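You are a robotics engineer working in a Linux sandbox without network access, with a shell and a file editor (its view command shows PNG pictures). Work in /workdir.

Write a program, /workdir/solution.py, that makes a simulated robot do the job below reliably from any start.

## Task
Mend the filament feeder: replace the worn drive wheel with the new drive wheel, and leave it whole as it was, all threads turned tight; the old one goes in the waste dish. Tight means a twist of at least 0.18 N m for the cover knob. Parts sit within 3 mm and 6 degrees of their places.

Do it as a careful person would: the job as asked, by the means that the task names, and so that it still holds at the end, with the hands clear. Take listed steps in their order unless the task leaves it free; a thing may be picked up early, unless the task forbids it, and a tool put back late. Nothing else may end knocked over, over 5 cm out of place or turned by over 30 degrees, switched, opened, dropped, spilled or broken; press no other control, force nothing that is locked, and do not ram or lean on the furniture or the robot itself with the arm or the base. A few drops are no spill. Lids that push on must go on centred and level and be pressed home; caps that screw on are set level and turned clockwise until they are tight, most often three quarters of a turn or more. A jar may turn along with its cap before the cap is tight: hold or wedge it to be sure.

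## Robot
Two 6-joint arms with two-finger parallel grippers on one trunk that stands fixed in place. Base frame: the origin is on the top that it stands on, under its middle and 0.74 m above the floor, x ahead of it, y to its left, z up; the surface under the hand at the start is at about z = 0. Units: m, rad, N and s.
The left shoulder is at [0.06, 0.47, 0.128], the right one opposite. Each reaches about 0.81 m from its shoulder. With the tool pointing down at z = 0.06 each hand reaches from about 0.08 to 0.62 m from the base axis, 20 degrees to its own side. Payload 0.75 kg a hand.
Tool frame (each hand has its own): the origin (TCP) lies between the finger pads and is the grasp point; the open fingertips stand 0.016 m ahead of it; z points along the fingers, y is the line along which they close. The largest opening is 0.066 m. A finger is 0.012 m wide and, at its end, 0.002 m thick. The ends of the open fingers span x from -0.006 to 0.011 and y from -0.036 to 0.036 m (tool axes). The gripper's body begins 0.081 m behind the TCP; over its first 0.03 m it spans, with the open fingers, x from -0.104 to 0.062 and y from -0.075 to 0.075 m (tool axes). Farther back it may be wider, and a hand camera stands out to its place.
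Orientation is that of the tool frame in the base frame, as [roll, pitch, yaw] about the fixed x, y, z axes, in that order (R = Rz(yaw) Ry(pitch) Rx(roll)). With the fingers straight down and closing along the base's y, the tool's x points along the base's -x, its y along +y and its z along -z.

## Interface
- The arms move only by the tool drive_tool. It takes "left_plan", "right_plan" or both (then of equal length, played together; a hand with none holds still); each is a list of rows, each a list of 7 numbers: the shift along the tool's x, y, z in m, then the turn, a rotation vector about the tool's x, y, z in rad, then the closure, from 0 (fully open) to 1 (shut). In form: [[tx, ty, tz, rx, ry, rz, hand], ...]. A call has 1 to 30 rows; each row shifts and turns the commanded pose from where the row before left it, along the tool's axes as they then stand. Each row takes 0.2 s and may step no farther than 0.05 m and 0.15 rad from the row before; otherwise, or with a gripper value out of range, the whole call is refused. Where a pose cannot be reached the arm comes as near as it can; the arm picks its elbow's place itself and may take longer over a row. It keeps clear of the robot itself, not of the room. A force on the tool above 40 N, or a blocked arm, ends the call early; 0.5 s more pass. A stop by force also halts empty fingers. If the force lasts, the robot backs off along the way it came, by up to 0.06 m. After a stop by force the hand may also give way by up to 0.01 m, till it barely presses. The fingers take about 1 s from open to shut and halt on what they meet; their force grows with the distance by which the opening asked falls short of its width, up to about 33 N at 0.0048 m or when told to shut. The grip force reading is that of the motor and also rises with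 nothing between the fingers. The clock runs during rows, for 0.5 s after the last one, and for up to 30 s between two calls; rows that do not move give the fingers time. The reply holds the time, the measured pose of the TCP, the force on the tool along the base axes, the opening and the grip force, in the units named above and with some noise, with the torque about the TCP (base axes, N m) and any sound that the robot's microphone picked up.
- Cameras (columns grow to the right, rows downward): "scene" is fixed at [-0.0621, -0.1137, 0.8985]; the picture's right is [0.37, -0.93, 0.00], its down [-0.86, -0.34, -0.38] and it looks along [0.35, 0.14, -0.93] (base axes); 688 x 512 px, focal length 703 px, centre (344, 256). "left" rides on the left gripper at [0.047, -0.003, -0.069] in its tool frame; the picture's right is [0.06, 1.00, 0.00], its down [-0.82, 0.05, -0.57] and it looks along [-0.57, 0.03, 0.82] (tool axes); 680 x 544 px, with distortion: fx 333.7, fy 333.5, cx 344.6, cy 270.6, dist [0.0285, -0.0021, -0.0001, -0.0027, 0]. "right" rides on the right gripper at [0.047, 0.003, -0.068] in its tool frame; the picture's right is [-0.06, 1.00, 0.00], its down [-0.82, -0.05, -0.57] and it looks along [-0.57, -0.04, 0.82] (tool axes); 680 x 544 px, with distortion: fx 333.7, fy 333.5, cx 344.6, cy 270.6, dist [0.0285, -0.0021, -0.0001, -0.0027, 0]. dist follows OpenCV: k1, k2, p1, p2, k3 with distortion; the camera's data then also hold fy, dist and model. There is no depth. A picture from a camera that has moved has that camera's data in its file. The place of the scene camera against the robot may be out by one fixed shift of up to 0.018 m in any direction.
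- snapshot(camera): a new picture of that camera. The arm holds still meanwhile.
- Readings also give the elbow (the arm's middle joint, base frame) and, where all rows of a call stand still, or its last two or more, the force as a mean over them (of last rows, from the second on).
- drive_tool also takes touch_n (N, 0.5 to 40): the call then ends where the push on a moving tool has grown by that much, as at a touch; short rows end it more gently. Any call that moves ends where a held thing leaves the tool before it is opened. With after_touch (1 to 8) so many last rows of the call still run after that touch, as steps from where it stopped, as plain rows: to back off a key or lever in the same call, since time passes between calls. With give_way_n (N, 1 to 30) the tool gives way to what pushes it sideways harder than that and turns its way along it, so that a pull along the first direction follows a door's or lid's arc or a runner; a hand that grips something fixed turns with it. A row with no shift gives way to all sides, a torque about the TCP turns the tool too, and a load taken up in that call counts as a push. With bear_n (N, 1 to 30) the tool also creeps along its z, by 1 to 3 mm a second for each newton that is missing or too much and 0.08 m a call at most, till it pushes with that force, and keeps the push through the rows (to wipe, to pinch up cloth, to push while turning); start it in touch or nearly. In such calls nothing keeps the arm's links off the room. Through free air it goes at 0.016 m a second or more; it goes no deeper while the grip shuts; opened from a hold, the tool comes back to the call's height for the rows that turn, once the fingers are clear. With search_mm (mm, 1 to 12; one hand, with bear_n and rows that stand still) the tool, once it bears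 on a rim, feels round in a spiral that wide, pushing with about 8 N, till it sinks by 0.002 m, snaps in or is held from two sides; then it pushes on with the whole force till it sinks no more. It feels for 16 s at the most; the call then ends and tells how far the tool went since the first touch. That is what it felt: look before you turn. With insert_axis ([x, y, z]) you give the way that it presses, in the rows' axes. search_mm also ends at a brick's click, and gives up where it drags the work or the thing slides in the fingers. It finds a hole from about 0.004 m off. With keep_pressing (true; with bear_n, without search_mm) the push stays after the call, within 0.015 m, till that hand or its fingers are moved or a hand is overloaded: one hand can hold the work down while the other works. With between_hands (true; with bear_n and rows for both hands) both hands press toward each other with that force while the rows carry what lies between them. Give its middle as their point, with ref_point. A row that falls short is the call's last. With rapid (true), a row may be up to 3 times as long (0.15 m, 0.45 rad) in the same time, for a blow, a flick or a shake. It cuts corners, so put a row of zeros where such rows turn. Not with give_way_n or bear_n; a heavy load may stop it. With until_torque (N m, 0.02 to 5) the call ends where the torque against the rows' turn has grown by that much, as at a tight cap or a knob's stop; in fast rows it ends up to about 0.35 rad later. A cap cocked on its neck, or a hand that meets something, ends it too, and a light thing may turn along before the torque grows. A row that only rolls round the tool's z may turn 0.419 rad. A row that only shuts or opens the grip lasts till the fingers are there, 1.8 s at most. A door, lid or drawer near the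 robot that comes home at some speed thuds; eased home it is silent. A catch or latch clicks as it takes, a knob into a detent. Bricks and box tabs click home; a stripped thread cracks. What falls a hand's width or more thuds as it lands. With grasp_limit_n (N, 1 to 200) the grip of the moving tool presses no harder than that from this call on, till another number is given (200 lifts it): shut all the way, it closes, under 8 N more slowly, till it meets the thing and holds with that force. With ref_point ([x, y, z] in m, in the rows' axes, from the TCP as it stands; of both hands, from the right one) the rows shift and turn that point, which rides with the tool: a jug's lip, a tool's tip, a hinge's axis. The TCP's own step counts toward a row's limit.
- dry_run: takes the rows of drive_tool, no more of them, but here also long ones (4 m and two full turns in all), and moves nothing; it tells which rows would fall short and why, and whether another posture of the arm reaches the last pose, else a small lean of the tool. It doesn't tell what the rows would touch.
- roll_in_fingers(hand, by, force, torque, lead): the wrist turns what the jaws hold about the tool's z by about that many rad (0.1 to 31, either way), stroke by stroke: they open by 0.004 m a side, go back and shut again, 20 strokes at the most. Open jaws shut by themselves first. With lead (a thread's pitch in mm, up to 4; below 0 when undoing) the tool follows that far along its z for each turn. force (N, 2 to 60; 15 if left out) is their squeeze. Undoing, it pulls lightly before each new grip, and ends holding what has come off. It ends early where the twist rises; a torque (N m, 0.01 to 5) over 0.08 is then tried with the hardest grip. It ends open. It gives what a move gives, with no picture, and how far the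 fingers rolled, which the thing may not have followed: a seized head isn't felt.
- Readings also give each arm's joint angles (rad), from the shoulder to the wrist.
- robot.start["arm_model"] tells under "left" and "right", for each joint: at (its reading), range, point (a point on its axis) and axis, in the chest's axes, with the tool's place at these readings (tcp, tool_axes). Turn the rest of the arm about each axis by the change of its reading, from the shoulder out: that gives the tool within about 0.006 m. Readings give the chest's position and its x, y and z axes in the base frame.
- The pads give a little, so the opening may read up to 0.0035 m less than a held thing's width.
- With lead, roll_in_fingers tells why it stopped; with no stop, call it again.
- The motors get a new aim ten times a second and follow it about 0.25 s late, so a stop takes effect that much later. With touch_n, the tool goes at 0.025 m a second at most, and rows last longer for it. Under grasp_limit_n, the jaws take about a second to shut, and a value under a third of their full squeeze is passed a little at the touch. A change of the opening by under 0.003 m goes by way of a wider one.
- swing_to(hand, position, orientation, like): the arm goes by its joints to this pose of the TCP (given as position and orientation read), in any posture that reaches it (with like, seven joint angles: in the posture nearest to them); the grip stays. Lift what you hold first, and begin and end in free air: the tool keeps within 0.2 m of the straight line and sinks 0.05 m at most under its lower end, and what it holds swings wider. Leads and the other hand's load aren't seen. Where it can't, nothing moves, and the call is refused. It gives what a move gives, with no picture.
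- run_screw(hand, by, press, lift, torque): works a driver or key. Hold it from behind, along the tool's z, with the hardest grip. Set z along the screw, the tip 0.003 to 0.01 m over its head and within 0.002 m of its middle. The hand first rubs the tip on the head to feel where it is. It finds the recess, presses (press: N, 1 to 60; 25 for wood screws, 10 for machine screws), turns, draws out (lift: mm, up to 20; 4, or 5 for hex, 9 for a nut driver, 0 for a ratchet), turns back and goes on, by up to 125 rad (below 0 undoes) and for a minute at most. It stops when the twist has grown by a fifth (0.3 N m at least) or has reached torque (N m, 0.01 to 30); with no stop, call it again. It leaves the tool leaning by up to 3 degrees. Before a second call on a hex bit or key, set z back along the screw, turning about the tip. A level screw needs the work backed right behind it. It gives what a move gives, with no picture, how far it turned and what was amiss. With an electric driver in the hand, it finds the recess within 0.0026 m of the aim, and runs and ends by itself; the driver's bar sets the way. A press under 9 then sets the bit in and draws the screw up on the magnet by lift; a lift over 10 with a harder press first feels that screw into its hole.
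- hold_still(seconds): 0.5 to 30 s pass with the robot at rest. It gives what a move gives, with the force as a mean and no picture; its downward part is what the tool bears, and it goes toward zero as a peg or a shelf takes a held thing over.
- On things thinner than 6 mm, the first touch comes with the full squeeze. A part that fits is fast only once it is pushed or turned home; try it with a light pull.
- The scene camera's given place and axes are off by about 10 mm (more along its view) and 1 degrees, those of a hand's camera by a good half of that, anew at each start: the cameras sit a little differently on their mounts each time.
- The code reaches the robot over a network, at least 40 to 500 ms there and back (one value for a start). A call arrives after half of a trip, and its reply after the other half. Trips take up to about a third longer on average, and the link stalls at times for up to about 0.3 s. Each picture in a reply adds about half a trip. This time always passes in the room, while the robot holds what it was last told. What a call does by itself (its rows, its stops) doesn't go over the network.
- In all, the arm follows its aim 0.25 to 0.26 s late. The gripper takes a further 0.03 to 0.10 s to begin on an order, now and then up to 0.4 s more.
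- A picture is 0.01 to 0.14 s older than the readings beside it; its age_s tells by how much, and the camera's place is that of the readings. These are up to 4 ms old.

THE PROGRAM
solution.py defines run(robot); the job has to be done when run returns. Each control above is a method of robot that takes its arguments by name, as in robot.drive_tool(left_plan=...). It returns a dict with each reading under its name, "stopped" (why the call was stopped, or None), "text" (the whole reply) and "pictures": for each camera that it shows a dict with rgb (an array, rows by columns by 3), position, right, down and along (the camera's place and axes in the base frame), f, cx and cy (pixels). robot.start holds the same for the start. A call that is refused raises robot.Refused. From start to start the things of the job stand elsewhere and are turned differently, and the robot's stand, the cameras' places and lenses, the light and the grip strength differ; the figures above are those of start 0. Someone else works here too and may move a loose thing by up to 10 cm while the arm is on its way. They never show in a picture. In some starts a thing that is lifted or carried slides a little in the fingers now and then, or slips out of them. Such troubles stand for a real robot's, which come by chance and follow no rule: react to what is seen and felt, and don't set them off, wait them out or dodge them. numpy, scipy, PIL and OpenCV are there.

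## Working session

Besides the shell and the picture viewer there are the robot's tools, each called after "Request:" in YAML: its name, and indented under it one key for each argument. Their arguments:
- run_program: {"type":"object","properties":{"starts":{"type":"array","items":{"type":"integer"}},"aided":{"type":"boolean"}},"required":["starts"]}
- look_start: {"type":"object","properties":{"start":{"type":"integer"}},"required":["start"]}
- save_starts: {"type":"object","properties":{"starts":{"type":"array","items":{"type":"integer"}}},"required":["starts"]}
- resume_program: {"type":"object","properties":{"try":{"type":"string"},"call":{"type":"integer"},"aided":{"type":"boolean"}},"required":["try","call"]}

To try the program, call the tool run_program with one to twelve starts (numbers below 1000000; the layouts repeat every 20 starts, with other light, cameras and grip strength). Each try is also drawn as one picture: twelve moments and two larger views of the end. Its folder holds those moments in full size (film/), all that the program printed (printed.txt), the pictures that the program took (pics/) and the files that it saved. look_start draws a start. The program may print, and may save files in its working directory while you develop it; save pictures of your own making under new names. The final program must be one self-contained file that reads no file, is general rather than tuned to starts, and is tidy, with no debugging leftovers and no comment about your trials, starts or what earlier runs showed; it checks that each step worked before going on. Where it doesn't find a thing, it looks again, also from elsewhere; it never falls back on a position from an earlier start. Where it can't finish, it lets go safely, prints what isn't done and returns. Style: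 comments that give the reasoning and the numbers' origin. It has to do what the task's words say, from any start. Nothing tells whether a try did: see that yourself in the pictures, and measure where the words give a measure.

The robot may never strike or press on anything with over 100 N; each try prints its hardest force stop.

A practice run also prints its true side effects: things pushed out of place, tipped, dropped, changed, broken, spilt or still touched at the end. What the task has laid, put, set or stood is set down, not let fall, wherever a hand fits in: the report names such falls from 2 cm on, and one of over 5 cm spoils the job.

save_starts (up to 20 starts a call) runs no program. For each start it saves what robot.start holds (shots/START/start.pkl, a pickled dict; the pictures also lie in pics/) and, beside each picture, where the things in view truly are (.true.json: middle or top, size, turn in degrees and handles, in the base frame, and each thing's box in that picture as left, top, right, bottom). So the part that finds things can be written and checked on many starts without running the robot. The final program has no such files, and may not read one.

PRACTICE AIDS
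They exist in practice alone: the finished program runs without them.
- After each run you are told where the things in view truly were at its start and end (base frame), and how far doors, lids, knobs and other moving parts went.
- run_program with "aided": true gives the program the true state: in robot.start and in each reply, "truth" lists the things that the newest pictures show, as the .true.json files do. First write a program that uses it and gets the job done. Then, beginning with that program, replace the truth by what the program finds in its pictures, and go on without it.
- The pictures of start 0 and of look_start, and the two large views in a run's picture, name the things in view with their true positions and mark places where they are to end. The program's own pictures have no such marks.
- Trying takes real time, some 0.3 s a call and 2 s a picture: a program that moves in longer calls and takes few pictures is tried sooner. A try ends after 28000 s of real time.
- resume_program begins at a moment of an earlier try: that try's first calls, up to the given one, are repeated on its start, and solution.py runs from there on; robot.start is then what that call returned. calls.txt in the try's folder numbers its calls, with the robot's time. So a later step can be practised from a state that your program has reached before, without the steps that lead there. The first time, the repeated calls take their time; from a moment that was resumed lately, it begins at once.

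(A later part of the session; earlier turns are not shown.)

```bash
cd /workdir && cat src/d_job.py
```

```text
# ------------------------------------------------------------------ the job

TRAVEL = 0.15       # height of the TCP at which hand and load clear the feeder
REACH = 0.55        # level distance from the shoulder up to which a hand works well pointing down
BACK = -0.22        # a wall may stand this far behind the trunk
LEAN = np.pi / 6    # up to this lean the gripper's body stays clear of the table
STEEP = np.pi / 4   # and up to this one when it works on top of the feeder
THREAD = 0.006      # the knob runs off its thread this far above the cover
ON_PEGS = 0.008     # a part this near to its seat can only get lower than its pegs by being on them
TWIST = 0.33        # N m: the 0.18 asked for, plus the wrist's friction and the reading's scatter
LIGHT, FIRM = 0.45, 1.0     # how hard the hand presses on the knob while it turns it
PLATE, DECK = 0.013, 0.06   # heights of the feeder's base plate and of the deck under its cover
LOBE = np.pi / 5    # the knob has ten lobes
ALL_ROUND = np.radians(np.arange(0, 360, 12))
FEEDER, TABLE, HAND, WASTE, ASTRAY = "on its seat", "on the table", "in the hand", "in the waste dish", "astray"

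# By how much (m, rad) a guessed pose may be off, for a thing that stands and for one that may lean.
STANDING, LEANING = [0.02, 0.02, 0.006, 0.02, 0.02, 0.2], [0.008, 0.008, 0.008, 0.2, 0.2, 0.2]
# A part in plain sight has over 0.85 of its edges in place. Chance fits stay under 0.8 in a wide
# search, and under 0.7 near one pose.
SURE, LIKELY, FOUND = 0.85, 0.8, 0.7


@cache
def hand_shape(opening):
    """Bodies round the fingers, the camera and the gripper itself, in the tool's frame."""
    fingers = [(x, side * (500 * opening + thick), z) for side in (-1, 1)
               for z, xs, thick in ((16, (-6, 11), 3), (-81, (-20, 34), 33)) for x in xs]
    return [Solid(fingers), block((25, 85), (-25, 25), (-130, -52)), block((-115, 70), (-75, 75), (-300, -81))]


def clearance(poses, things, opening=OPENING):
    """The least distance between the hand, at any of these poses, and these things or the wall."""
    points = np.vstack([apply(thing.pose, piece.edges[::2, :3]) for thing in things for piece in thing.shape])
    return min(min(body.gap_to(apply(inv(T), points)), apply(T, body.corners)[:, 0].min() - BACK)
               for T in poses for body in hand_shape(opening))


def approach(T):
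    """Both ends of the hand's last stretch toward a grasp."""
    return [T @ shift(z=-0.04), T]


class Job:
    def __init__(self, robot):
        self.robot = robot
        self.arms = [Arm(robot, side) for side in ("left", "right")]
        self.arm = None         # the arm at work; the other one is parked
        self.held = None        # the part in its fingers
        self.in_hand = None     # that part's pose in the tool's frame
        self.missed = []        # the tool's poses at which a grasp has failed
        self.failures = 0       # how many looks and steps have failed
        self.table = None       # the scene picture with nothing moved yet
        self.scene_shift = np.zeros(3)
        self.rise = 0.0         # height of the knob's foot over the cover
        self.stud = None        # where the knob stood when the hand came to it
        self.tight = False

        wheel = dict(seat=(0, 0, 60.3), free=77, holes=[(0, 0, 0)], pinch=(0, 0, 4), width=16.8, opening=24,
                     turns=[0], grips=range(0, 360, 12), headings=[90, -90])
        self.worn = Part("worn wheel", wheel_shape(9.0), (18, 18, 14.8), [ANY], FEEDER, **wheel)
        self.new = Part("new wheel", wheel_shape(8.7), (18, 18, 14.8), [YELLOW, ANY], TABLE, **wheel)
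        # The lead lets the camera see the feeder past the held cover's end.
        self.cover = Part("cover", cover_shape(), (80, 52, 8), [TEAL], FEEDER, seat=(0, 0, 78), free=99.5,
                          holes=[(*STUD, 0), (*PIN, 0), (-PIN[0], PIN[1], 0)], pinch=(0, -0.9, 1.5), lead=7,
                          width=51.6, opening=64.6, turns=[-4, 0, 4, 176, 180, 184], grips=[0, 180], headings=[0, 180])
        self.knob = Part("knob", knob_shape(), (27, 27, 13.3), [YELLOW], FEEDER, seat=(*STUD, 86), free=99.5,
                         holes=[(0, 0, 0)], pinch=(0, 0, 5.5), width=25.4, opening=38.4,
                         turns=range(0, 36, 6), grips=range(0, 360, 36), headings=range(0, 360, 12))
        self.parts = [self.worn, self.new, self.cover, self.knob]
        self.feeder = Thing("feeder", None, (108, 88, 100))
        self.waste = Thing("waste dish", dish_shape(22), (120, 100, 22), [RED])
        self.spares = Thing("spares dish", dish_shape(13), (120, 100, 13), [GREEN])
        self.pole = Thing("pole", pole_shape(), (120, 120, 500))    # the robot's trunk
        self.pole.pose = np.eye(4)
        self.bare_feeder = feeder_shape()
        self.put(self.new, TABLE)

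    def put(self, part, place):
        """Note where a part is now, and what the feeder then looks like."""
        part.place, self.held = place, part if place == HAND else None
        self.feeder.shape = list(self.bare_feeder)
        if FEEDER in (self.worn.place, self.new.place):
            self.feeder.shape += wheel_shape(8.85, 60.3)
        if self.cover.place == FEEDER:
            self.feeder.shape += cover_shape(78)
        if self.knob.place == FEEDER:
            self.feeder.shape.append(cylinder(*STUD, (86, 105), 14.5, drawn=False))

    def lying(self, but=None):
        """The things known to stand on the table."""
        things = [self.pole, self.feeder, self.waste, self.spares]
        things += [part for part in self.parts if part.place in (TABLE, WASTE)]
        return [thing for thing in things if thing.pose is not None and thing is not but]

    def seat_of(self, part, rise=0.0):
        return self.feeder.pose @ shift(*part.seat) @ shift(z=rise)

    # ---- getting about

    def merit(self, poses, things, opening=OPENING):
        """Rate the hand's poses: first by reach and 3 mm of room, then by more room and an easy wrist."""
        room = clearance(poses, things, opening)
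        strain, overreach = max(map(self.arm.strain, poses)), max(map(self.arm.overreach, poses))
        return 100 * (min(room - 0.003, 0) - overreach) - 10 * (strain > 1) + min(room, 0.03) - 0.006 * strain

    def travel(self, goal):
        """Rise to the travel height and go over to a pose's place, round the pole."""
        arm = self.arm

        def aloft(T):
            return arm.within_reach(shift(z=max(0, TRAVEL - T[2, 3])) @ T)

        def hub(T):
            """A place ahead of the pole, or beside it, where the hand can turn all round; with this pose's heading."""
            x, y = (0.23, 0.1) if T[0, 3] > 0.02 else (-0.04, 0.26)
            place = x, np.sign(arm.shoulder[1]) * y, TRAVEL
            wrist = np.clip(arm.wrist_at(T), -2.5, 2.5) + arm.bearing(place) - arm.bearing(T[:3, 3])
            return hanging(place, arm.bearing(place) - np.clip(wrist, -WRIST, WRIST))

        if arm.pose[2, 3] < TRAVEL - 0.01:
            arm.move(aloft(arm.pose))
        route = [aloft(goal)]
        if clearance(arm.between(arm.pose, route[0]), [self.pole]) < 0.02:
            route = [hub(arm.pose), hub(goal)] + route
        for T in route:
            arm.move(T, 0.035)

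    def hover(self, place):
        """Go to above a place, or as near to it as pole and reach allow, and open empty fingers wide.

        After a failure the camera looks from another side.
        """
        arm, wrist = self.arm, (0, 1.5, -1.5)[self.failures % 3]
        place = place[:2] * max(1, 0.13 / norm(place[:2]))
        poses = [arm.within_reach(hanging((*place, TRAVEL), heading)) for heading in ALL_ROUND]
        self.travel(max(poses, key=lambda T: self.merit([T], [self.pole]) - 0.005 * abs(arm.wrist_at(T) - wrist)))
        if not self.held and arm.closure > 0.1:
            arm.grip(OPENING)

    def park(self):
        """Take the arm to its own side, out of the other's way and out of the scene picture."""
        side = np.sign(self.arm.shoulder[1])
        self.travel(hanging((0.3, side * 0.47, 0.16), -side * 0.8))

    def use(self, arm):
        if self.arm not in (arm, None):
            self.park()
        self.arm = arm

    def nearest_arm(self, place):
        return min(self.arms, key=lambda arm: arm.span(place))

    def carrier(self, start, goal):
        """The arm for a way: one that reaches both ends, else the one that reaches the first."""
        arms = [arm for arm in self.arms if max(arm.span(start), arm.span(goal)) < REACH]
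        return min(arms, key=lambda arm: arm.span(goal)) if arms else self.nearest_arm(start)

    # ---- looking

    def overview(self):
        """A scene picture, with the dishes' places brought up to date from it."""
        view = View(self.robot.snapshot(camera="scene")["pictures"]["scene"])
        view.pose = shift(*self.scene_shift) @ view.pose
        self.sight_dishes(view)
        return view

    def look(self):
        """A hand picture with the fingers and their load masked; the load is measured on the way."""
        arm = self.arm
        view = arm.look()
        if self.held:
            self.check_hold()
            self.sight_load(view)
            view.block_out(apply(arm.pose @ self.in_hand, corners_of(self.held.shape)))
        for side in (-1, 1):
            view.block_out(apply(arm.pose, finger_corners(arm.width, side)))
        return view

    def lookouts(self, near):
        """Pictures of the whole table: the scene camera's, then the hands' from all over, nearest first."""
        self.park()
        yield self.overview()
        spots = [np.array([x, y, 0]) for x in (0.17, 0.33) for y in (-0.27, -0.09, 0.09, 0.27)]
        if not self.held:       # behind the pole only the arm of that side can go
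            spots += [np.array([-0.04, y, 0]) for y in (-0.22, 0.22)]
        for spot in sorted(spots, key=lambda spot: norm(spot - near)):
            if not self.held:
                self.use(self.nearest_arm(spot))
            self.hover(spot)
            view = self.look()
            self.sight_dishes(view)
            yield view

    def at_hand(self, pose):
        """Whether a place is on the work table, within the arms' reach."""
        x, y = place = pose[:2, 3]
        return x > BACK + 0.07 and abs(y) < 0.45 and norm(place) > 0.065 and self.nearest_arm(place).span(place) < 0.7

    def sight_dishes(self, view, tolerance=1.0):
        for dish in (self.waste, self.spares):
            dish.pose = next(filter(self.at_hand, dish.candidates(view, 0.0, tolerance)), dish.pose)

    def holds(self):
        return self.held is not None and self.arm.width > self.held.width - 0.004

    def check_hold(self):
        if not self.holds():
            raise Trouble(f"the {self.held.name} has left the fingers")

    def sight_load(self, view):
        """Measure the held part, which may have slid or swung between the pads."""
        tool, part, spread = self.arm.pose, self.held, [0.005] * 3 + [0.1] * 3
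        fit = match(view, [tool @ self.in_hand], part.shape, 0.004, spread)
        if fit[1] < 0.75:
            slid = [tool @ shift(z=out) @ tipped(self.in_hand, turn([0, swing, 0]), np.array([0, 0, TIP / 2]))
                    for swing in np.radians(range(-90, 91, 10)) for out in (-0.004, 0, 0.004)]
            guesses = [T for pose in slid for T in turned(pose, part.turns)]
            fit = best_of([fit, match(view, guesses, part.shape, 0.006, spread)])
        print(f"  in hand {part.name} {fit[1]:.2f}", self.arm.gap(self.in_hand, inv(tool) @ fit[0]) * [1e3, 1e3, 1e3, 57, 57, 57])
        if fit[1] > 0.65:
            self.in_hand = inv(tool) @ fit[0]

    def calibrate(self):
        """Measure the hand camera's place with the pale table behind the dark fingers."""
        arm, side, fits = self.arm, np.sign(self.arm.shoulder[1]), []
        for heading in (1.1, 1.7, 0.5):
            self.travel(hanging((0.26, side * 0.47, TRAVEL), -side * heading))
            arm.move(shift(z=-0.04) @ arm.pose)
            fits.append(arm.find_mount())
            if fits[-1][1] > SURE:
                break
        arm.mount, share = best_of(fits)
        print("  mount", [fit[1] for fit in fits], arm.gap(arm.stated_mount, arm.mount) * 1000)
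        if share < 0.5:
            raise Trouble(f"the {arm.side} camera does not show its fingers")

    def survey(self):
        """Measure both hand cameras, and find the feeder, the dishes and the new wheel."""
        for arm in self.arms:
            self.use(arm)
            self.calibrate()
        self.park()
        self.table = self.overview()
        self.feeder.pose = self.closed_feeder(self.table)
        if self.feeder.pose is None:
            self.seek_feeder()
        seen = self.feeder.pose[:3, 3]
        self.use(self.nearest_arm(seen))
        self.seek_feeder()
        # The scene camera is out by a fixed shift of a few centimetres at the most.
        if norm(self.feeder.pose[:3, 3] - seen) < 0.05:
            self.scene_shift = self.feeder.pose[:3, 3] - seen
        self.table.pose = shift(*self.scene_shift) @ self.table.pose
        self.sight_dishes(self.table, 8)    # if the picture's border cuts one off, a corner of it will do for now
        self.new.pose = next(iter(self.likely_places(self.new, self.table)), None)
        print("  scene shift", self.scene_shift)

    # ---- finding the feeder

    def closed_feeder(self, view):
        """The feeder's pose by the colours of its cover and knob, or None."""
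        for cover in filter(self.at_hand, self.cover.candidates(view, 0.078)):
            for knob in self.knob.candidates(view, 0.086):
                x, y = apply(inv(cover), knob[:3, 3])[:2]
                if abs(x) < 0.01 and 0.01 < abs(y) < 0.03:
                    return cover @ standing((0, 0, -0.078), np.pi * (y > 0))
        return None

    def sight_feeder(self, view, span, level):
        """Measure the feeder. With `level`, it also tells by how much the arm's readings are out."""
        arm, feeder = self.arm, self.feeder
        guess = shift(z=-feeder.pose[2, 3]) @ feeder.pose
        spread = [0.02, 0.02, 0.02, 0.06, 0.06, 0.15] if level else [0.02, 0.02, 0.002, 0.003, 0.003, 0.1]
        least = 0.05 if self.held is self.cover and not level else 0.25

        def enough(T, share, margin=0.0):
            # Glare takes many of its edges; but a poor fit that has strayed may have caught on the wrong ones.
            strayed = norm(arm.gap(guess, T) / ([0.003] * 3 + [0.03] * 3)) > 1
            return share > (0.65 if strayed else 0.45) + margin

        T, share = match(view, [guess], feeder.shape, 0.004, spread, least)
        print(f"  feeder {level} {share:.2f}", arm.gap(feeder.pose, T) * [1e3, 1e3, 1e3, 57, 57, 57])
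        if not enough(T, share, 0.2):
            wider = match(view, turned(guess, np.radians(range(-20, 21, 4))), feeder.shape, span, spread, 2 * least)
            T, share = best_of([(T, share), wider])
            print(f"  feeder wide {share:.2f}", arm.gap(feeder.pose, T) * [1e3, 1e3, 1e3, 57, 57, 57])
< truncated lines 290-596 >
...   self.waste.pose = None
            raise Trouble("the waste dish is not where it was")
        arm.move(self.holding(spot + [0, 0, 0.012], heading), 0.01)
        if not arm.lower(0.03):
            raise Trouble(f"there was nothing under the {part.name}")
        print("  set down", (arm.pose @ self.in_hand)[:3, 3], arm.upthrust)
        self.let_go(part, TABLE)
        arm.move(shift(z=0.04) @ arm.pose)
        self.follow(part, 0.01)
        self.put(part, place)

    def let_go(self, part, place):
        self.check_hold()
        part.pose = self.arm.pose @ self.in_hand
        if tilt_of(part.pose) < np.arctan2(*part.size[1:]):     # it leans too little to fall on its side
            part.pose = upright(part.pose, part.middle[2])
        self.arm.release(part.opening)
        self.put(part, place)

    def put_aside(self, part, arms):
        self.overview()
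        self.set_down(part, self.free_spot(part, arms), TABLE)

    def discard(self, part):
        self.overview()
        if self.waste.pose is None and all(self.waste.pose is None for _ in self.lookouts(self.feeder.pose[:3, 3])):
            raise Trouble("the waste dish was not found")
        self.hover(self.waste.pose[:3, 3])
        self.sight_dishes(self.look())
        self.set_down(part, self.waste.pose[:3, 3] + [0, 0, 0.004], WASTE)      # its floor is 4 mm thick

    # ---- putting on

    def well_held(self, part):
        """Whether the held part can go on with the hand nearly upright, and at a heading that has room."""
        turn_left = heading_of(inv(self.in_hand)) - self.heading_at_feeder(part)
        return tilt_of(self.in_hand) < 0.2 and (part is not self.cover or np.cos(turn_left) > 0)

    def misplacement(self, part):
        """How far the held part's holes are from their pegs, and its foot above its seat."""
        T = inv(self.seat_of(part)) @ self.arm.pose @ self.in_hand
        print("  offset", T[:3, 3] * 1000, np.degrees(T[:2, 2]), np.degrees(yaw_of(T)).round(1))
        return norm((apply(T, part.holes) - part.holes)[:, :2], axis=1).max(), T[2, 3]

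    def slip_on(self, part):
        """Bring the held part's holes over their pegs and lower it till it rests."""
        arm, heading = self.arm, self.heading_at_feeder(part)
        top, rest = part.free - part.seat[2], THREAD * (part is self.knob)

        def at(height):
            spin = 0 if part is self.cover else heading - heading_of(inv(self.in_hand))
            return self.seat_of(part, height) @ standing((0, 0, 0), spin) @ inv(self.in_hand)

        def measure(level=False):
            self.check_feeder(level)
            return self.misplacement(part)

        if part is self.cover:
            self.seek_feeder()
        self.travel(at(top + 0.03))
        for _ in range(3):
            for gap in (0.03, 0.018, 0.01):
                arm.move(at(top + gap), 0.012)
                measure(level=gap > 0.015)
            for gap in (0.006, 0.005, 0.004, 0.004):
                arm.move(at(top + gap), least=LEAST_FINE_STEP)
                aside, height = measure()
                if aside < 0.001:       # the pegs' tapers guide it in from there
                    break
            for push in range(4):
                touched = arm.lower(max(0, height) + 0.004)
                aside, height = measure()
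                if height < -0.006:
                    raise Trouble(f"there was nothing under the {part.name}")
                if height < rest + 0.004:
                    if touched and aside < ON_PEGS:
                        return
                elif height < top - 0.004:      # it has jammed on its way down: set it straight
                    arm.move(at(height), touching=True)
                elif push == 0:
                    # On the peg's taper a push is enough, and circling there would drag the feeder about.
                    if arm.bear() < 0.003:
                        arm.bear(search_mm=4)
                    aside, height = self.misplacement(part)
                else:
                    break
            self.pull_off(part)
        raise Trouble(f"the {part.name} would not go on")

    def fit(self, part):
        self.slip_on(part)
        self.let_go(part, FEEDER)
        self.rise = THREAD
        self.arm.move(shift(z=0.025) @ self.arm.pose, 0.01)
        if not self.seated(part, self.check_feeder()):
            raise Trouble(f"the {part.name} is not on its seat")

    # ---- the knob

    def over_knob(self, heading, height=0.0):
        """The hand's pose round the knob. When that is down it stays higher, lest a fingertip catch the cover."""
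        return self.knob.grasp(self.seat_of(self.knob, max(self.rise, 0.002) + height), heading)

    def plan_stroke(self):
        """The headings, against the feeder, between which the wrist works the knob: half a turn where there is room."""
        def sweep(first):
            return [self.over_knob(first + LOBE * k) for k in np.arange(-0.5, lobes + 0.6, 0.5)]

        for lobes in (5, 4, 3):
            first = max(ALL_ROUND, key=lambda first: self.merit(sweep(first), [self.pole]))
            poses = sweep(first)
            if clearance(poses, [self.pole]) > 0.008 and all(abs(self.arm.wrist_at(T)) < WRIST for T in poses):
                break
        return first, first + LOBE * lobes

    def measure_knob(self, level=False):
        if not self.seated(self.knob, self.check_feeder(level)):
            raise Trouble("the knob is not on its stud")

    def reach_knob(self, heading):
        self.travel(self.over_knob(heading))
        self.arm.grip(self.knob.opening)
        for height in (0.03, 0.014, 0.005, 0):
            self.arm.move(self.over_knob(heading, height))
            self.measure_knob(level=height > 0.01)
        self.stud = self.knob.pose[:2, 3]

    def grip_knob(self):
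        """Shut the fingers with each pad across two lobes: so the grip is firmest and turns nothing by itself."""
        arm, knob = self.arm, self.knob
        heading = yaw_of(knob.pose) + LOBE * round((heading_of(arm.pose) - yaw_of(knob.pose)) / LOBE)
        # A hand that is slightly off centre walks the feeder away grip by grip, so it aims a little back.
        back = np.clip(0.2 * (self.stud - knob.pose[:2, 3]), -0.0012, 0.0012)
        goal = shift(*back) @ self.over_knob(heading - yaw_of(self.feeder.pose))
        arm.settle(goal)
        print("  centred", arm.gap(goal, arm.pose) * [1e3, 1e3, 1e3, 57, 57, 57])
        if abs(arm.grip(0) - knob.width) > 0.003:
            raise Trouble("the fingers missed the knob")

    def turn_knob(self, angle, pace, press, **options):
        """Grip the knob and turn it; tell whether it went all the way.

        The hand presses meanwhile: the feeder turns along unless it is held down.
        """
        arm = self.arm
        self.grip_knob()
        arm.press(press)
        print("  pressed", arm.reply[arm.side + "_force"], arm.width)
        return arm.roll(angle, pace, **options)

    def spin_knob(self, angle):
        """Turn the knob unless it binds, as it may at either end of its thread; tell whether it ran freely.

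        Near those ends the stroke is slow: a fast one runs on for 0.35 rad after a stop, feeder and all.
        """
        pace = 0.4 if 0.0016 < self.rise < THREAD - 0.001 else 0.11
        return self.turn_knob(angle, pace, LIGHT, until_torque=0.1)

    def regrip_knob(self, heading):
        """Open, turn the wrist back to this heading, and tell how far the knob has risen since the last look."""
        arm, before = self.arm, self.rise
        arm.release(self.knob.opening)
        print("  released", (arm.pose[2, 3] - self.over_knob(heading)[2, 3]) * 1000, arm.width)
        if (sunk := self.over_knob(heading)[2, 3] - arm.pose[2, 3]) > 0.003:
            arm.move(shift(z=sunk) @ arm.pose)
        if lobes := round((arm.wrist_at(self.over_knob(heading)) - arm.wrist_at(arm.pose)) / LOBE):
            arm.roll(lobes * LOBE)
        self.measure_knob()
        return self.rise - before

    def unscrew(self):
        """Undo the knob till it rises no more, and lift it off.

        A turn and a half is 1.5 mm on its thread, and successive looks differ by up to 0.6 mm by themselves.
        """
        (first, last), rises = self.plan_stroke(), []
        strokes = int(np.ceil(2.9 * np.pi / (last - first)))
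        self.reach_knob(first)
        free = False
        while len(rises) < strokes or self.rise < THREAD - 0.002 or sum(rises[-strokes:]) > 0.0007:
            if len(rises) > 8 * strokes:
                raise Trouble("the knob does not come off its thread")
            tight = not free and self.rise < 0.002
            free = self.turn_knob(-2 * LOBE, 0.1, FIRM) if tight else self.spin_knob(first - last)
            rises.append(self.regrip_knob(first))
        self.grip_knob()
        self.take_hold(self.knob)
        self.pull_off(self.knob)

    def screw(self):
        """Run the knob down and tighten it. If it doesn't run, it comes off for a new start."""
        (first, last), rises = self.plan_stroke(), []
        self.reach_knob(last)
        while len(rises) < 6 or sum(rises[-6:]) < -0.0006:
            free = self.spin_knob(last - first)
            rises.append(self.regrip_knob(last))
            if not free and self.rise < 0.002:
                return self.tighten(last)
        return self.unscrew() if self.rise > THREAD / 2 else self.turn_over()

    def turn_over(self):
        """Take off a knob that spins on the cover: its thread takes from one face only, and it is upside down.

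        Twice the hand takes it leaning one way and sets it down leaning the other. The first time
        tips it by 75 degrees, past the 64 at which it falls on its rim; the second sets it upright.
        """
        knob = self.knob
        self.take_off(knob, STEEP)
        self.in_hand = knob.flipped(self.in_hand)
        self.put_aside(knob, [self.arm])
        self.take_loose(knob)

    def tighten(self, heading):
        """Twist the knob till, in a fresh grip, it stands the full twist and hardly turns."""
        knob = self.knob
        for _ in range(8):
            before = inv(self.feeder.pose) @ knob.pose
            # Pads that start on a crest slip by up to 20 degrees before they lie flat and catch.
            reached = not self.turn_knob(0.55, 0.025, FIRM, until_torque=TWIST)
            self.regrip_knob(heading)
            gained = (yaw_of(before) - yaw_of(inv(self.feeder.pose) @ knob.pose) + 0.15) % LOBE - 0.15
            print("  turned", np.degrees(gained).round(1))
            if reached and gained < 0.06:
                self.tight = True
                return
        raise Trouble("the knob does not get tight")

    # ---- the order of work

    def due(self):
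        """The part to be dealt with next, or None when the job is done."""
        order = [part for part in self.parts if part.place in (HAND, ASTRAY)]
        if self.new.place != FEEDER:
            order += [part for part in (self.knob, self.cover, self.worn) if part.place == FEEDER]
            order += [self.new if self.worn.place == WASTE else self.worn]
        else:
            order += [self.cover if self.cover.place != FEEDER else None if self.tight else self.knob]
        return order[0]

    def advance(self, part):
        """Take a part one step farther."""
        goal = (self.waste if part is self.worn and self.waste.pose is not None else self.feeder).pose[:3, 3]
        going_on = part is self.new or self.new.place == FEEDER
        if part.place in (TABLE, ASTRAY):
            self.pick_up(part, goal)
        elif part.place == FEEDER:
            self.use(self.carrier(self.feeder.pose[:3, 3], goal))
            if part is not self.knob:
                self.take_off(part)
            elif going_on:
                self.screw()
            else:
                self.unscrew()
        elif self.arm.span(goal) > REACH and self.arm is not self.nearest_arm(goal):
            self.put_aside(part, self.arms)     # the other arm takes it on from there
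        elif part is self.worn:
            self.discard(part)
        elif going_on and self.well_held(part):
            self.fit(part)
        else:
            self.put_aside(part, [self.arm])

    def free_hand(self):
        """Make it safe to move off. A part that is down on its pegs may have caught there, so it is left there."""
        arm, part = self.arm, self.held
        if part and not self.holds():
            x, y = apply(arm.pose @ self.in_hand, part.middle)[:2]
            part.pose = standing((x, y, 0), yaw_of(arm.pose @ self.in_hand))
            self.put(part, ASTRAY)
        elif part:
            aside, height = self.misplacement(part)
            if aside < ON_PEGS and height < part.free - part.seat[2] - 0.004:
                self.let_go(part, FEEDER)
        if not self.held and arm.closure == 1:
            arm.release(arm.width + 0.01)

    def recover(self, part):
        """Get clear after a step with this part has failed, and take nothing about it for granted."""
        self.free_hand()
        if part.place in (HAND, FEEDER):
            self.seek_feeder()
        if part.place == FEEDER:
            part.pose = self.seat_of(part)
            self.put(part, ASTRAY)

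    def mend(self):
        """Work step by step. Thirteen steps do the job; the rest are there for hand-overs and troubles."""
        self.survey()
        failed, troubles = None, []
        for _ in range(50):
            try:
                if failed:
                    self.recover(failed)
                failed = self.due()
                if failed is None:
                    return
                self.advance(failed)
                failed = None
            except Trouble as trouble:
                self.failures += 1
                troubles.append(str(trouble))
                if troubles.count(str(trouble)) > 5:    # that often, it is no longer chance
                    raise
                print(f"Trouble: {trouble}.")
        raise Trouble("too many steps have failed")

    def leave(self):
        """End with empty hands, clear of the work."""
        with suppress(Trouble):
            self.free_hand()
            if self.held:
                self.put_aside(self.held, [self.arm])
        with suppress(Trouble):
            self.park()

    def undone(self):
        goals = {self.worn: WASTE, self.new: FEEDER, self.cover: FEEDER, self.knob: FEEDER}
        items = [f"the {part.name} is not {goal}" for part, goal in goals.items() if part.place != goal]
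        return items + ["the knob has not been tightened"] * (not self.tight)


def run(robot):
    job = Job(robot)
    try:
        job.mend()
    except Trouble as trouble:
        print(f"Giving up: {trouble}.")
    job.leave()
    print("Not done: " + "; ".join(job.undone()) + "." if job.undone() else "Done.")
```

```bash
cd /workdir && sed -n 285,600p src/d_job.py
```

```text
        print(f"  feeder {level} {share:.2f}", arm.gap(feeder.pose, T) * [1e3, 1e3, 1e3, 57, 57, 57])
        if not enough(T, share, 0.2):
            wider = match(view, turned(guess, np.radians(range(-20, 21, 4))), feeder.shape, span, spread, 2 * least)
            T, share = best_of([(T, share), wider])
            print(f"  feeder wide {share:.2f}", arm.gap(feeder.pose, T) * [1e3, 1e3, 1e3, 57, 57, 57])
        if not enough(T, share):
            return False
        if level:
            T = inv(view.pose) @ T
            arm.level_by(T)
            view.pose = arm.camera
            T = view.pose @ T
        feeder.pose = upright(T, 0.085)
        return True

    def check_feeder(self, level=False):
        """Measure the feeder from close by. Under the held cover too little of it may show."""
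        view = self.look()
        if self.held is self.cover:
            self.sight_feeder(view, 0.008, False)
        elif not self.sight_feeder(view, 0.025, level):
            raise Trouble("the feeder is not where it was")
        return view

    def visit_feeder(self):
        """Look for the feeder at its last place: from above, or from beside if the cover is in the way."""
        if self.held is self.cover:
            over = self.cover.grasp(self.seat_of(self.cover, 0.055), self.heading_at_feeder(self.cover))
            self.travel(max((over @ shift(y=y) for y in (-0.085, 0.085)), key=lambda T: self.merit([T], [self.pole])))
        else:
            self.hover(self.feeder.pose[:3, 3])
        return self.sight_feeder(self.look(), 0.055, True)

    def seek_feeder(self):
        feeder = self.feeder
        if feeder.pose is not None and self.visit_feeder():
            return
        for view in self.lookouts((0.25, 0, 0) if feeder.pose is None else feeder.pose[:3, 3]):
            pose = self.closed_feeder(view)
            if pose is None and feeder.pose is not None:
                T, share = match(view, turned(feeder.pose, np.radians(range(-90, 91, 6))), feeder.shape, 0.12,
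                                 [0.02, 0.02, 0.002, 0.003, 0.003, 0.1])
                pose = upright(T, 0) if share > 0.5 else None
            if pose is not None:
                feeder.pose = pose
                if self.visit_feeder():
                    return
        raise Trouble("the feeder was not found")

    def seated(self, part, view):
        """Measure a part that should be on its seat; tell whether it is."""
        knob = part is self.knob
        guesses = turned(self.seat_of(part, self.rise * knob), part.turns if knob else [0])
        T, share = match(view, guesses, part.shape, 0.004, [0.002, 0.002, 0.01, 0.03, 0.03, 0.3])
        T = inv(self.seat_of(part)) @ T
        print(f"  seated {part.name} {share:.2f}", T[:3, 3] * 1000, np.degrees(T[:2, 2]), np.degrees(yaw_of(T)).round(1))
        # One picture tells a height to about 2 mm.
        if share < 0.6 or norm(T[:2, 3]) > 0.003 or T[2, 3] > 0.0035 + THREAD * knob or tilt_of(T) > 0.07:
            return False
        part.pose = self.seat_of(part, T[2, 3]) @ standing((0, 0, 0), yaw_of(T))
        if knob:
            self.rise = T[2, 3]
        return True

    # ---- finding loose parts

    def has_room(self, part, T):
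        """Whether a part can be at this pose: not in another part's place, nor in the feeder but on its own peg."""
        middle = apply(T, part.middle)
        if any(other.gap_to(middle) < 0.012 for other in self.parts if other in self.lying(but=part)):
            return False
        local = apply(inv(self.feeder.pose), middle)
        return norm((local - part.seat)[:2]) < 0.008 or min(piece.gap_to(local) for piece in self.feeder.shape) > 0.002

    def likely_places(self, part, view):
        """Where a loose part may be by its colour. One that has gone astray may also lie on the feeder."""
        feeder = view.silhouette(apply(self.feeder.pose, corners_of(self.feeder.shape)), 6)
        places = part.candidates(view, 0.002, 2.2, feeder)
        if part.place == ASTRAY:
            for z in (PLATE, 0.086 if self.cover.place == FEEDER else DECK):
                places = [T for T in part.candidates(view, z, 2.2) if self.feeder.gap_to(T[:3, 3]) == 0] + places
        return [T for T in places if self.at_hand(T) and self.has_room(part, T)]

    def sight(self, part, view, searches, enough):
        """Measure a loose part by the best of these searches (guesses, span, spread); tell whether it was found."""
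        def fits():
            for guesses, span, spread in searches:
                height = apply(guesses[0], part.middle)[2]
                bare = view.without(self.feeder.shape, self.feeder.pose, height + 0.025)
                T, share = match(bare, guesses, part.shape, span, spread, 0.65)
                # A smaller round thing nearer to the camera looks alike, and so do the two wheels but for the brass.
                risen = apply(T, part.middle)[2] - height
                yellow = view.share_of(YELLOW, apply(T, corners_of(part.shape))) > 0.15
                print(f"   try {share:.2f}", apply(T, part.middle) * 1000, round(np.degrees(tilt_of(T))), round(risen * 1000), round(view.share_of(YELLOW, apply(T, corners_of(part.shape))), 2)) if share > 0.65 else 0
                if abs(risen) < 0.018 and yellow == (YELLOW in part.hues) and self.has_room(part, T):
                    yield T, share

        T, share = best_of(fits())
        print(f"  sight {part.name} {share:.2f}", T is not None and self.arm.gap(part.pose, T) * [1e3, 1e3, 1e3, 57, 57, 57])
        if share > enough:
            # The arm's readings lean by up to 6 degrees, so what leans by less than twice that stands,
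            # unless it is so long that one end is then 8 mm higher, as on a dish's rim.
            stands = tilt_of(T) < min(0.2, 0.008 / part.size[0])
            part.pose = upright(part.facing_up(T), part.size[2]) if stands else T
        return share > enough

    def by_feeder(self, part):
        return part.place == ASTRAY and self.feeder.gap_to(part.pose[:3, 3]) < 0.03

    def look_at(self, part):
        """A hand picture. The feeder is measured first if the part may lie on it."""
        view, before = self.look(), self.feeder.pose
        if self.by_feeder(part) and self.sight_feeder(view, 0.025, True):
            part.pose = self.feeder.pose @ inv(before) @ part.pose
        return view

    def follow(self, part, span):
        """Measure a loose part afresh near its last pose. It may have tipped, settled or rolled a little."""
        view, leans = self.look_at(part), tilt_of(part.pose) > 0.01
        if self.sight(part, view, [([part.pose], span, LEANING if leans else STANDING)], FOUND):
            return
        settled = [tipped(part.pose, turn(angles), apply(part.pose, part.middle))
                   for angles in product((0, -0.25, 0.25), repeat=3)]
        if not self.sight(part, view, [(settled, span, LEANING)], LIKELY):
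            raise Trouble(f"the {part.name} is not where it was")

    def visit(self, part):
        """Look for a loose part from above its last place; tell whether it was found."""
        self.hover(part.pose[:3, 3])
        view = self.look_at(part)
        self.sight_dishes(view)
        # Beyond 0.35 m a wheel is under 17 pixels wide, and any speck fits it.
        places = [T for T in self.likely_places(part, view) if norm(T[:3, 3] - view.pose[:3, 3]) < 0.35]
        places = places[:8] + [upright(part.facing_up(part.pose), 0)]
        if self.by_feeder(part):
            places += [self.seat_of(part)]
            if ANY in part.hues:    # a wheel's colour is lost among the shadows there: try the whole deck
                places += [self.feeder.pose @ shift(0.016 * x, 0.017 * y, DECK)
                           for x in range(-2, 3) for y in (-1, 0, 1)]
        stands = [(turned(T, part.turns), 0.008, STANDING) for T in places]
        leans = [(part.postures(T), 0.008, LEANING) for T in places]
        return self.sight(part, view, stands, SURE) or self.sight(part, view, stands + leans, LIKELY)

    def seek(self, part):
        """Find a loose part, and note what kind of place it is in."""
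        def places():
            yield from [part.pose] * 3 * (part.pose is not None)
            for view in self.lookouts((self.feeder if part.pose is None else part).pose[:3, 3]):
                for pose in self.likely_places(part, view)[:2]:
                    self.use(self.nearest_arm(pose[:3, 3]))
                    yield pose

        for part.pose in places():
            if self.visit(part):
                part.pose = part.facing_up(part.pose)
                return self.put(part, self.place_of(part))
            self.failures += 1
        raise Trouble(f"the {part.name} was not found")

    def place_of(self, part):
        middle = apply(part.pose, part.middle)
        if middle[2] < 0.045:
            in_dish = part is self.worn and self.waste.pose is not None and self.waste.gap_to(middle) == 0
            return WASTE if in_dish else TABLE
        if norm(middle - apply(self.seat_of(part), part.middle)) < 0.015:
            self.put(part, FEEDER)
            view = self.look()
            if self.sight_feeder(view, 0.025, True) and self.seated(part, view):
                return FEEDER
        return ASTRAY

    # ---- taking

    def heading_at_feeder(self, part, lean=0.0):
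        return max(part.headings,
                   key=lambda heading: self.merit(approach(part.grasp(self.seat_of(part), heading, lean)), [self.pole]))

    def best_grip(self, part):
        """Heading and lean of the hand for a loose part: along the part's axis, as far as there is room.

        The knob is taken from its top; for the others either end will do.
        """
        wanted = self.heading_at_feeder(part)

        def merit(grip):
            T = part.grasp(part.pose, *grip)
            tried = sum(norm(Arm.gap(T, old) / ([0.01] * 3 + [0.4] * 3)) < 1 for old in self.missed)
            askew = (dip_of if part is self.knob else tilt_of)(inv(part.pose) @ T)
            return (self.merit(approach(T), self.lying(but=part), part.opening)
                    - 0.2 * askew - 0.1 * tried - 0.04 * (part is self.cover and grip[0] != wanted))

        grips = [grip for grip in product(part.grips, LEAN * np.array([0, -0.5, 0.5, -1, 1]))
                 if tilt_of(part.grasp(part.pose, *grip)) < LEAN + 0.1]
        if not grips:
            raise Trouble(f"the {part.name} leans too steeply to be taken")
        return max(grips, key=merit)

    def close_on(self, part, grip, measure):
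        """Come down round a part, measuring it afresh at each height, and shut the fingers on it."""
        arm = self.arm

        def grasp(height):
            return part.grasp(part.pose, *grip) @ shift(z=-height)

        self.travel(grasp(0.04))
        arm.grip(part.opening)
        for height in (0.04, 0.018, 0.006):
            arm.move(grasp(height))
            measure(height)
        self.missed.append(grasp(0))
        arm.move(grasp(0))
        print("  grasp miss", np.degrees(grip).round(), arm.gap(grasp(0), arm.pose) * [1e3, 1e3, 1e3, 57, 57, 57])
        self.take_hold(part)
        self.missed.pop()

    def take_hold(self, part):
        arm = self.arm
        if abs(arm.grip(0) - part.width) > 0.003:
            raise Trouble(f"the fingers missed the {part.name}")
        print("  width", arm.width)
        hand = arm.pose @ frame(turn([np.pi, 0, 0]))    # its z axis points from the part to the hand
        self.in_hand = inv(arm.pose) @ hand @ part.facing_up(inv(hand) @ part.pose)
        # The fingers centre it, and since they hold it, it is near their tips.
        middle = apply(self.in_hand, part.middle)
        tips = middle.clip([-part.lead - 0.006, 0, 0.005], [-part.lead + 0.006, 0, TIP + 0.002])
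        self.in_hand = shift(*tips - middle) @ self.in_hand
        self.put(part, HAND)

    def pull_off(self, part):
        """Draw the held part straight up off its pegs, watching that the feeder stays behind."""
        arm = self.arm
        top, before = arm.pose, self.misplacement(part)[1]
        for rise in (0.004, 0.010, part.free - part.seat[2] + 0.008):
            arm.move(shift(z=rise) @ top, 0.004)
            print("  pulled", arm.gap(top, arm.pose) * 1000, arm.width, arm.reply[arm.side + "_force"])
            laden = arm.upthrust < -11.5    # friction alone reads as up to 9 N, with the feeder's weight as 18
            if not laden:
                self.check_feeder()
            if laden or rise > 0.008 and self.misplacement(part)[1] < before + 0.002:
                arm.move(top, 0.004)
                self.let_go(part, FEEDER)
                raise Trouble(f"the {part.name} does not come off")

    def take_off(self, part, lean=0.0):
        def measure(height):
            self.check_feeder(level=height > 0.01)
            part.pose = self.seat_of(part)

        part.pose = self.seat_of(part)
        self.close_on(part, (self.heading_at_feeder(part, lean), lean), measure)
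        self.pull_off(part)

    def take_loose(self, part):
        self.close_on(part, self.best_grip(part), lambda height: self.follow(part, 0.025 if height > 0.02 else 0.006))

    def pick_up(self, part, goal):
        if part.pose is not None:
            self.use(self.carrier(part.pose[:3, 3], goal))
        self.seek(part)
        place, on_feeder = part.pose[:3, 3], part.place == ASTRAY
        if part.place not in (TABLE, ASTRAY) or part is not self.due():
            return      # it has turned up where it may stay
        if self.arm.span(place) > REACH and self.arm is not self.nearest_arm(place):
            return      # it has turned up on the other arm's side
        self.take_loose(part)
        if on_feeder:
            self.pull_off(part)

    # ---- putting down

    def holding(self, place, heading):
        """The tool's pose that has the held part upright with its foot at this place.

        The hand leans by 30 degrees at the most. A wheel that was taken lying then still
        leans as much, well short of the 50 at which it would fall on its side again.
        """
        T = standing(place, heading - heading_of(inv(self.in_hand))) @ inv(self.in_hand)
        axis = np.cross(T[:3, 2], [0, 0, -1])
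        return tipped(T, turn(max(0, dip_of(T) - LEAN) * axis / (norm(axis) + 1e-9)), place + self.held.middle)

    def free_spot(self, part, arms):
        """Bare table that these arms reach, with room for the part and for the hand."""
        spots = np.array([(x, y, 0) for x in np.arange(0.1, 0.4, 0.01) for y in np.arange(-0.34, 0.35, 0.01)])
        radius = norm(part.size[:2]) / 2
        wanted = 0.035 if dip_of(self.in_hand) < 1 else 0.1     # a leaning hand needs more, and its part may roll
        spans = np.array([norm(spots[:, :2] - arm.shoulder[:2], axis=1) for arm in arms])
        room = np.min([thing.gap_to(spots) - radius for thing in self.lying(but=part)]
                      + [norm(spots - self.feeder.pose[:3, 3], axis=1) - 0.11, norm(spots, axis=1) - 0.16], axis=0)
        # The scene picture shows the table's edge, and whatever else may lie about.
        _, saturation, brightness = self.table.tints
        bare = (saturation < 0.2) & (brightness > 0.5) & (self.table.clear > 0)
        rim = spots[:, None] + ring(0, 0, 0, radius + 0.6 * wanted, 16)
        share = bare[self.table.index(self.table.pixel(apply(inv(self.table.pose), rim)))].mean(1)
        merit = (np.minimum(room, wanted) + 0.1 * share - (spans.max(0) > REACH - 0.005)
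                 - 0.03 * np.abs(spans - 0.36).max(0) - 0.03 * norm(spots - self.feeder.pose[:3, 3], axis=1))
        print("  spot", spots[merit.argmax()], "room", room[merit.argmax()], "bare", share[merit.argmax()])
        return spots[merit.argmax()]

    def set_down(self, part, spot, place):
        arm = self.arm

        def merit(heading):
            return self.merit([self.holding(spot, heading)], self.lying(), part.opening)

        # If there is a choice, the hand should also be able to take it again from the other side.
        heading = max(ALL_ROUND, key=lambda heading: merit(heading) + 0.02 * merit(heading + np.pi))
        self.travel(self.holding(spot, heading))
        arm.move(self.holding(spot + [0, 0, 0.04], heading))
        view = self.look()
        print("  red", view.share_of(RED, ring(*spot, 0.03, 12)))
        if place == WASTE and view.share_of(RED, ring(*spot, 0.03, 12)) < 0.6:
            self.waste.pose = None
            raise Trouble("the waste dish is not where it was")
        arm.move(self.holding(spot + [0, 0, 0.012], heading), 0.01)
        if not arm.lower(0.03):
            raise Trouble(f"there was nothing under the {part.name}")
```

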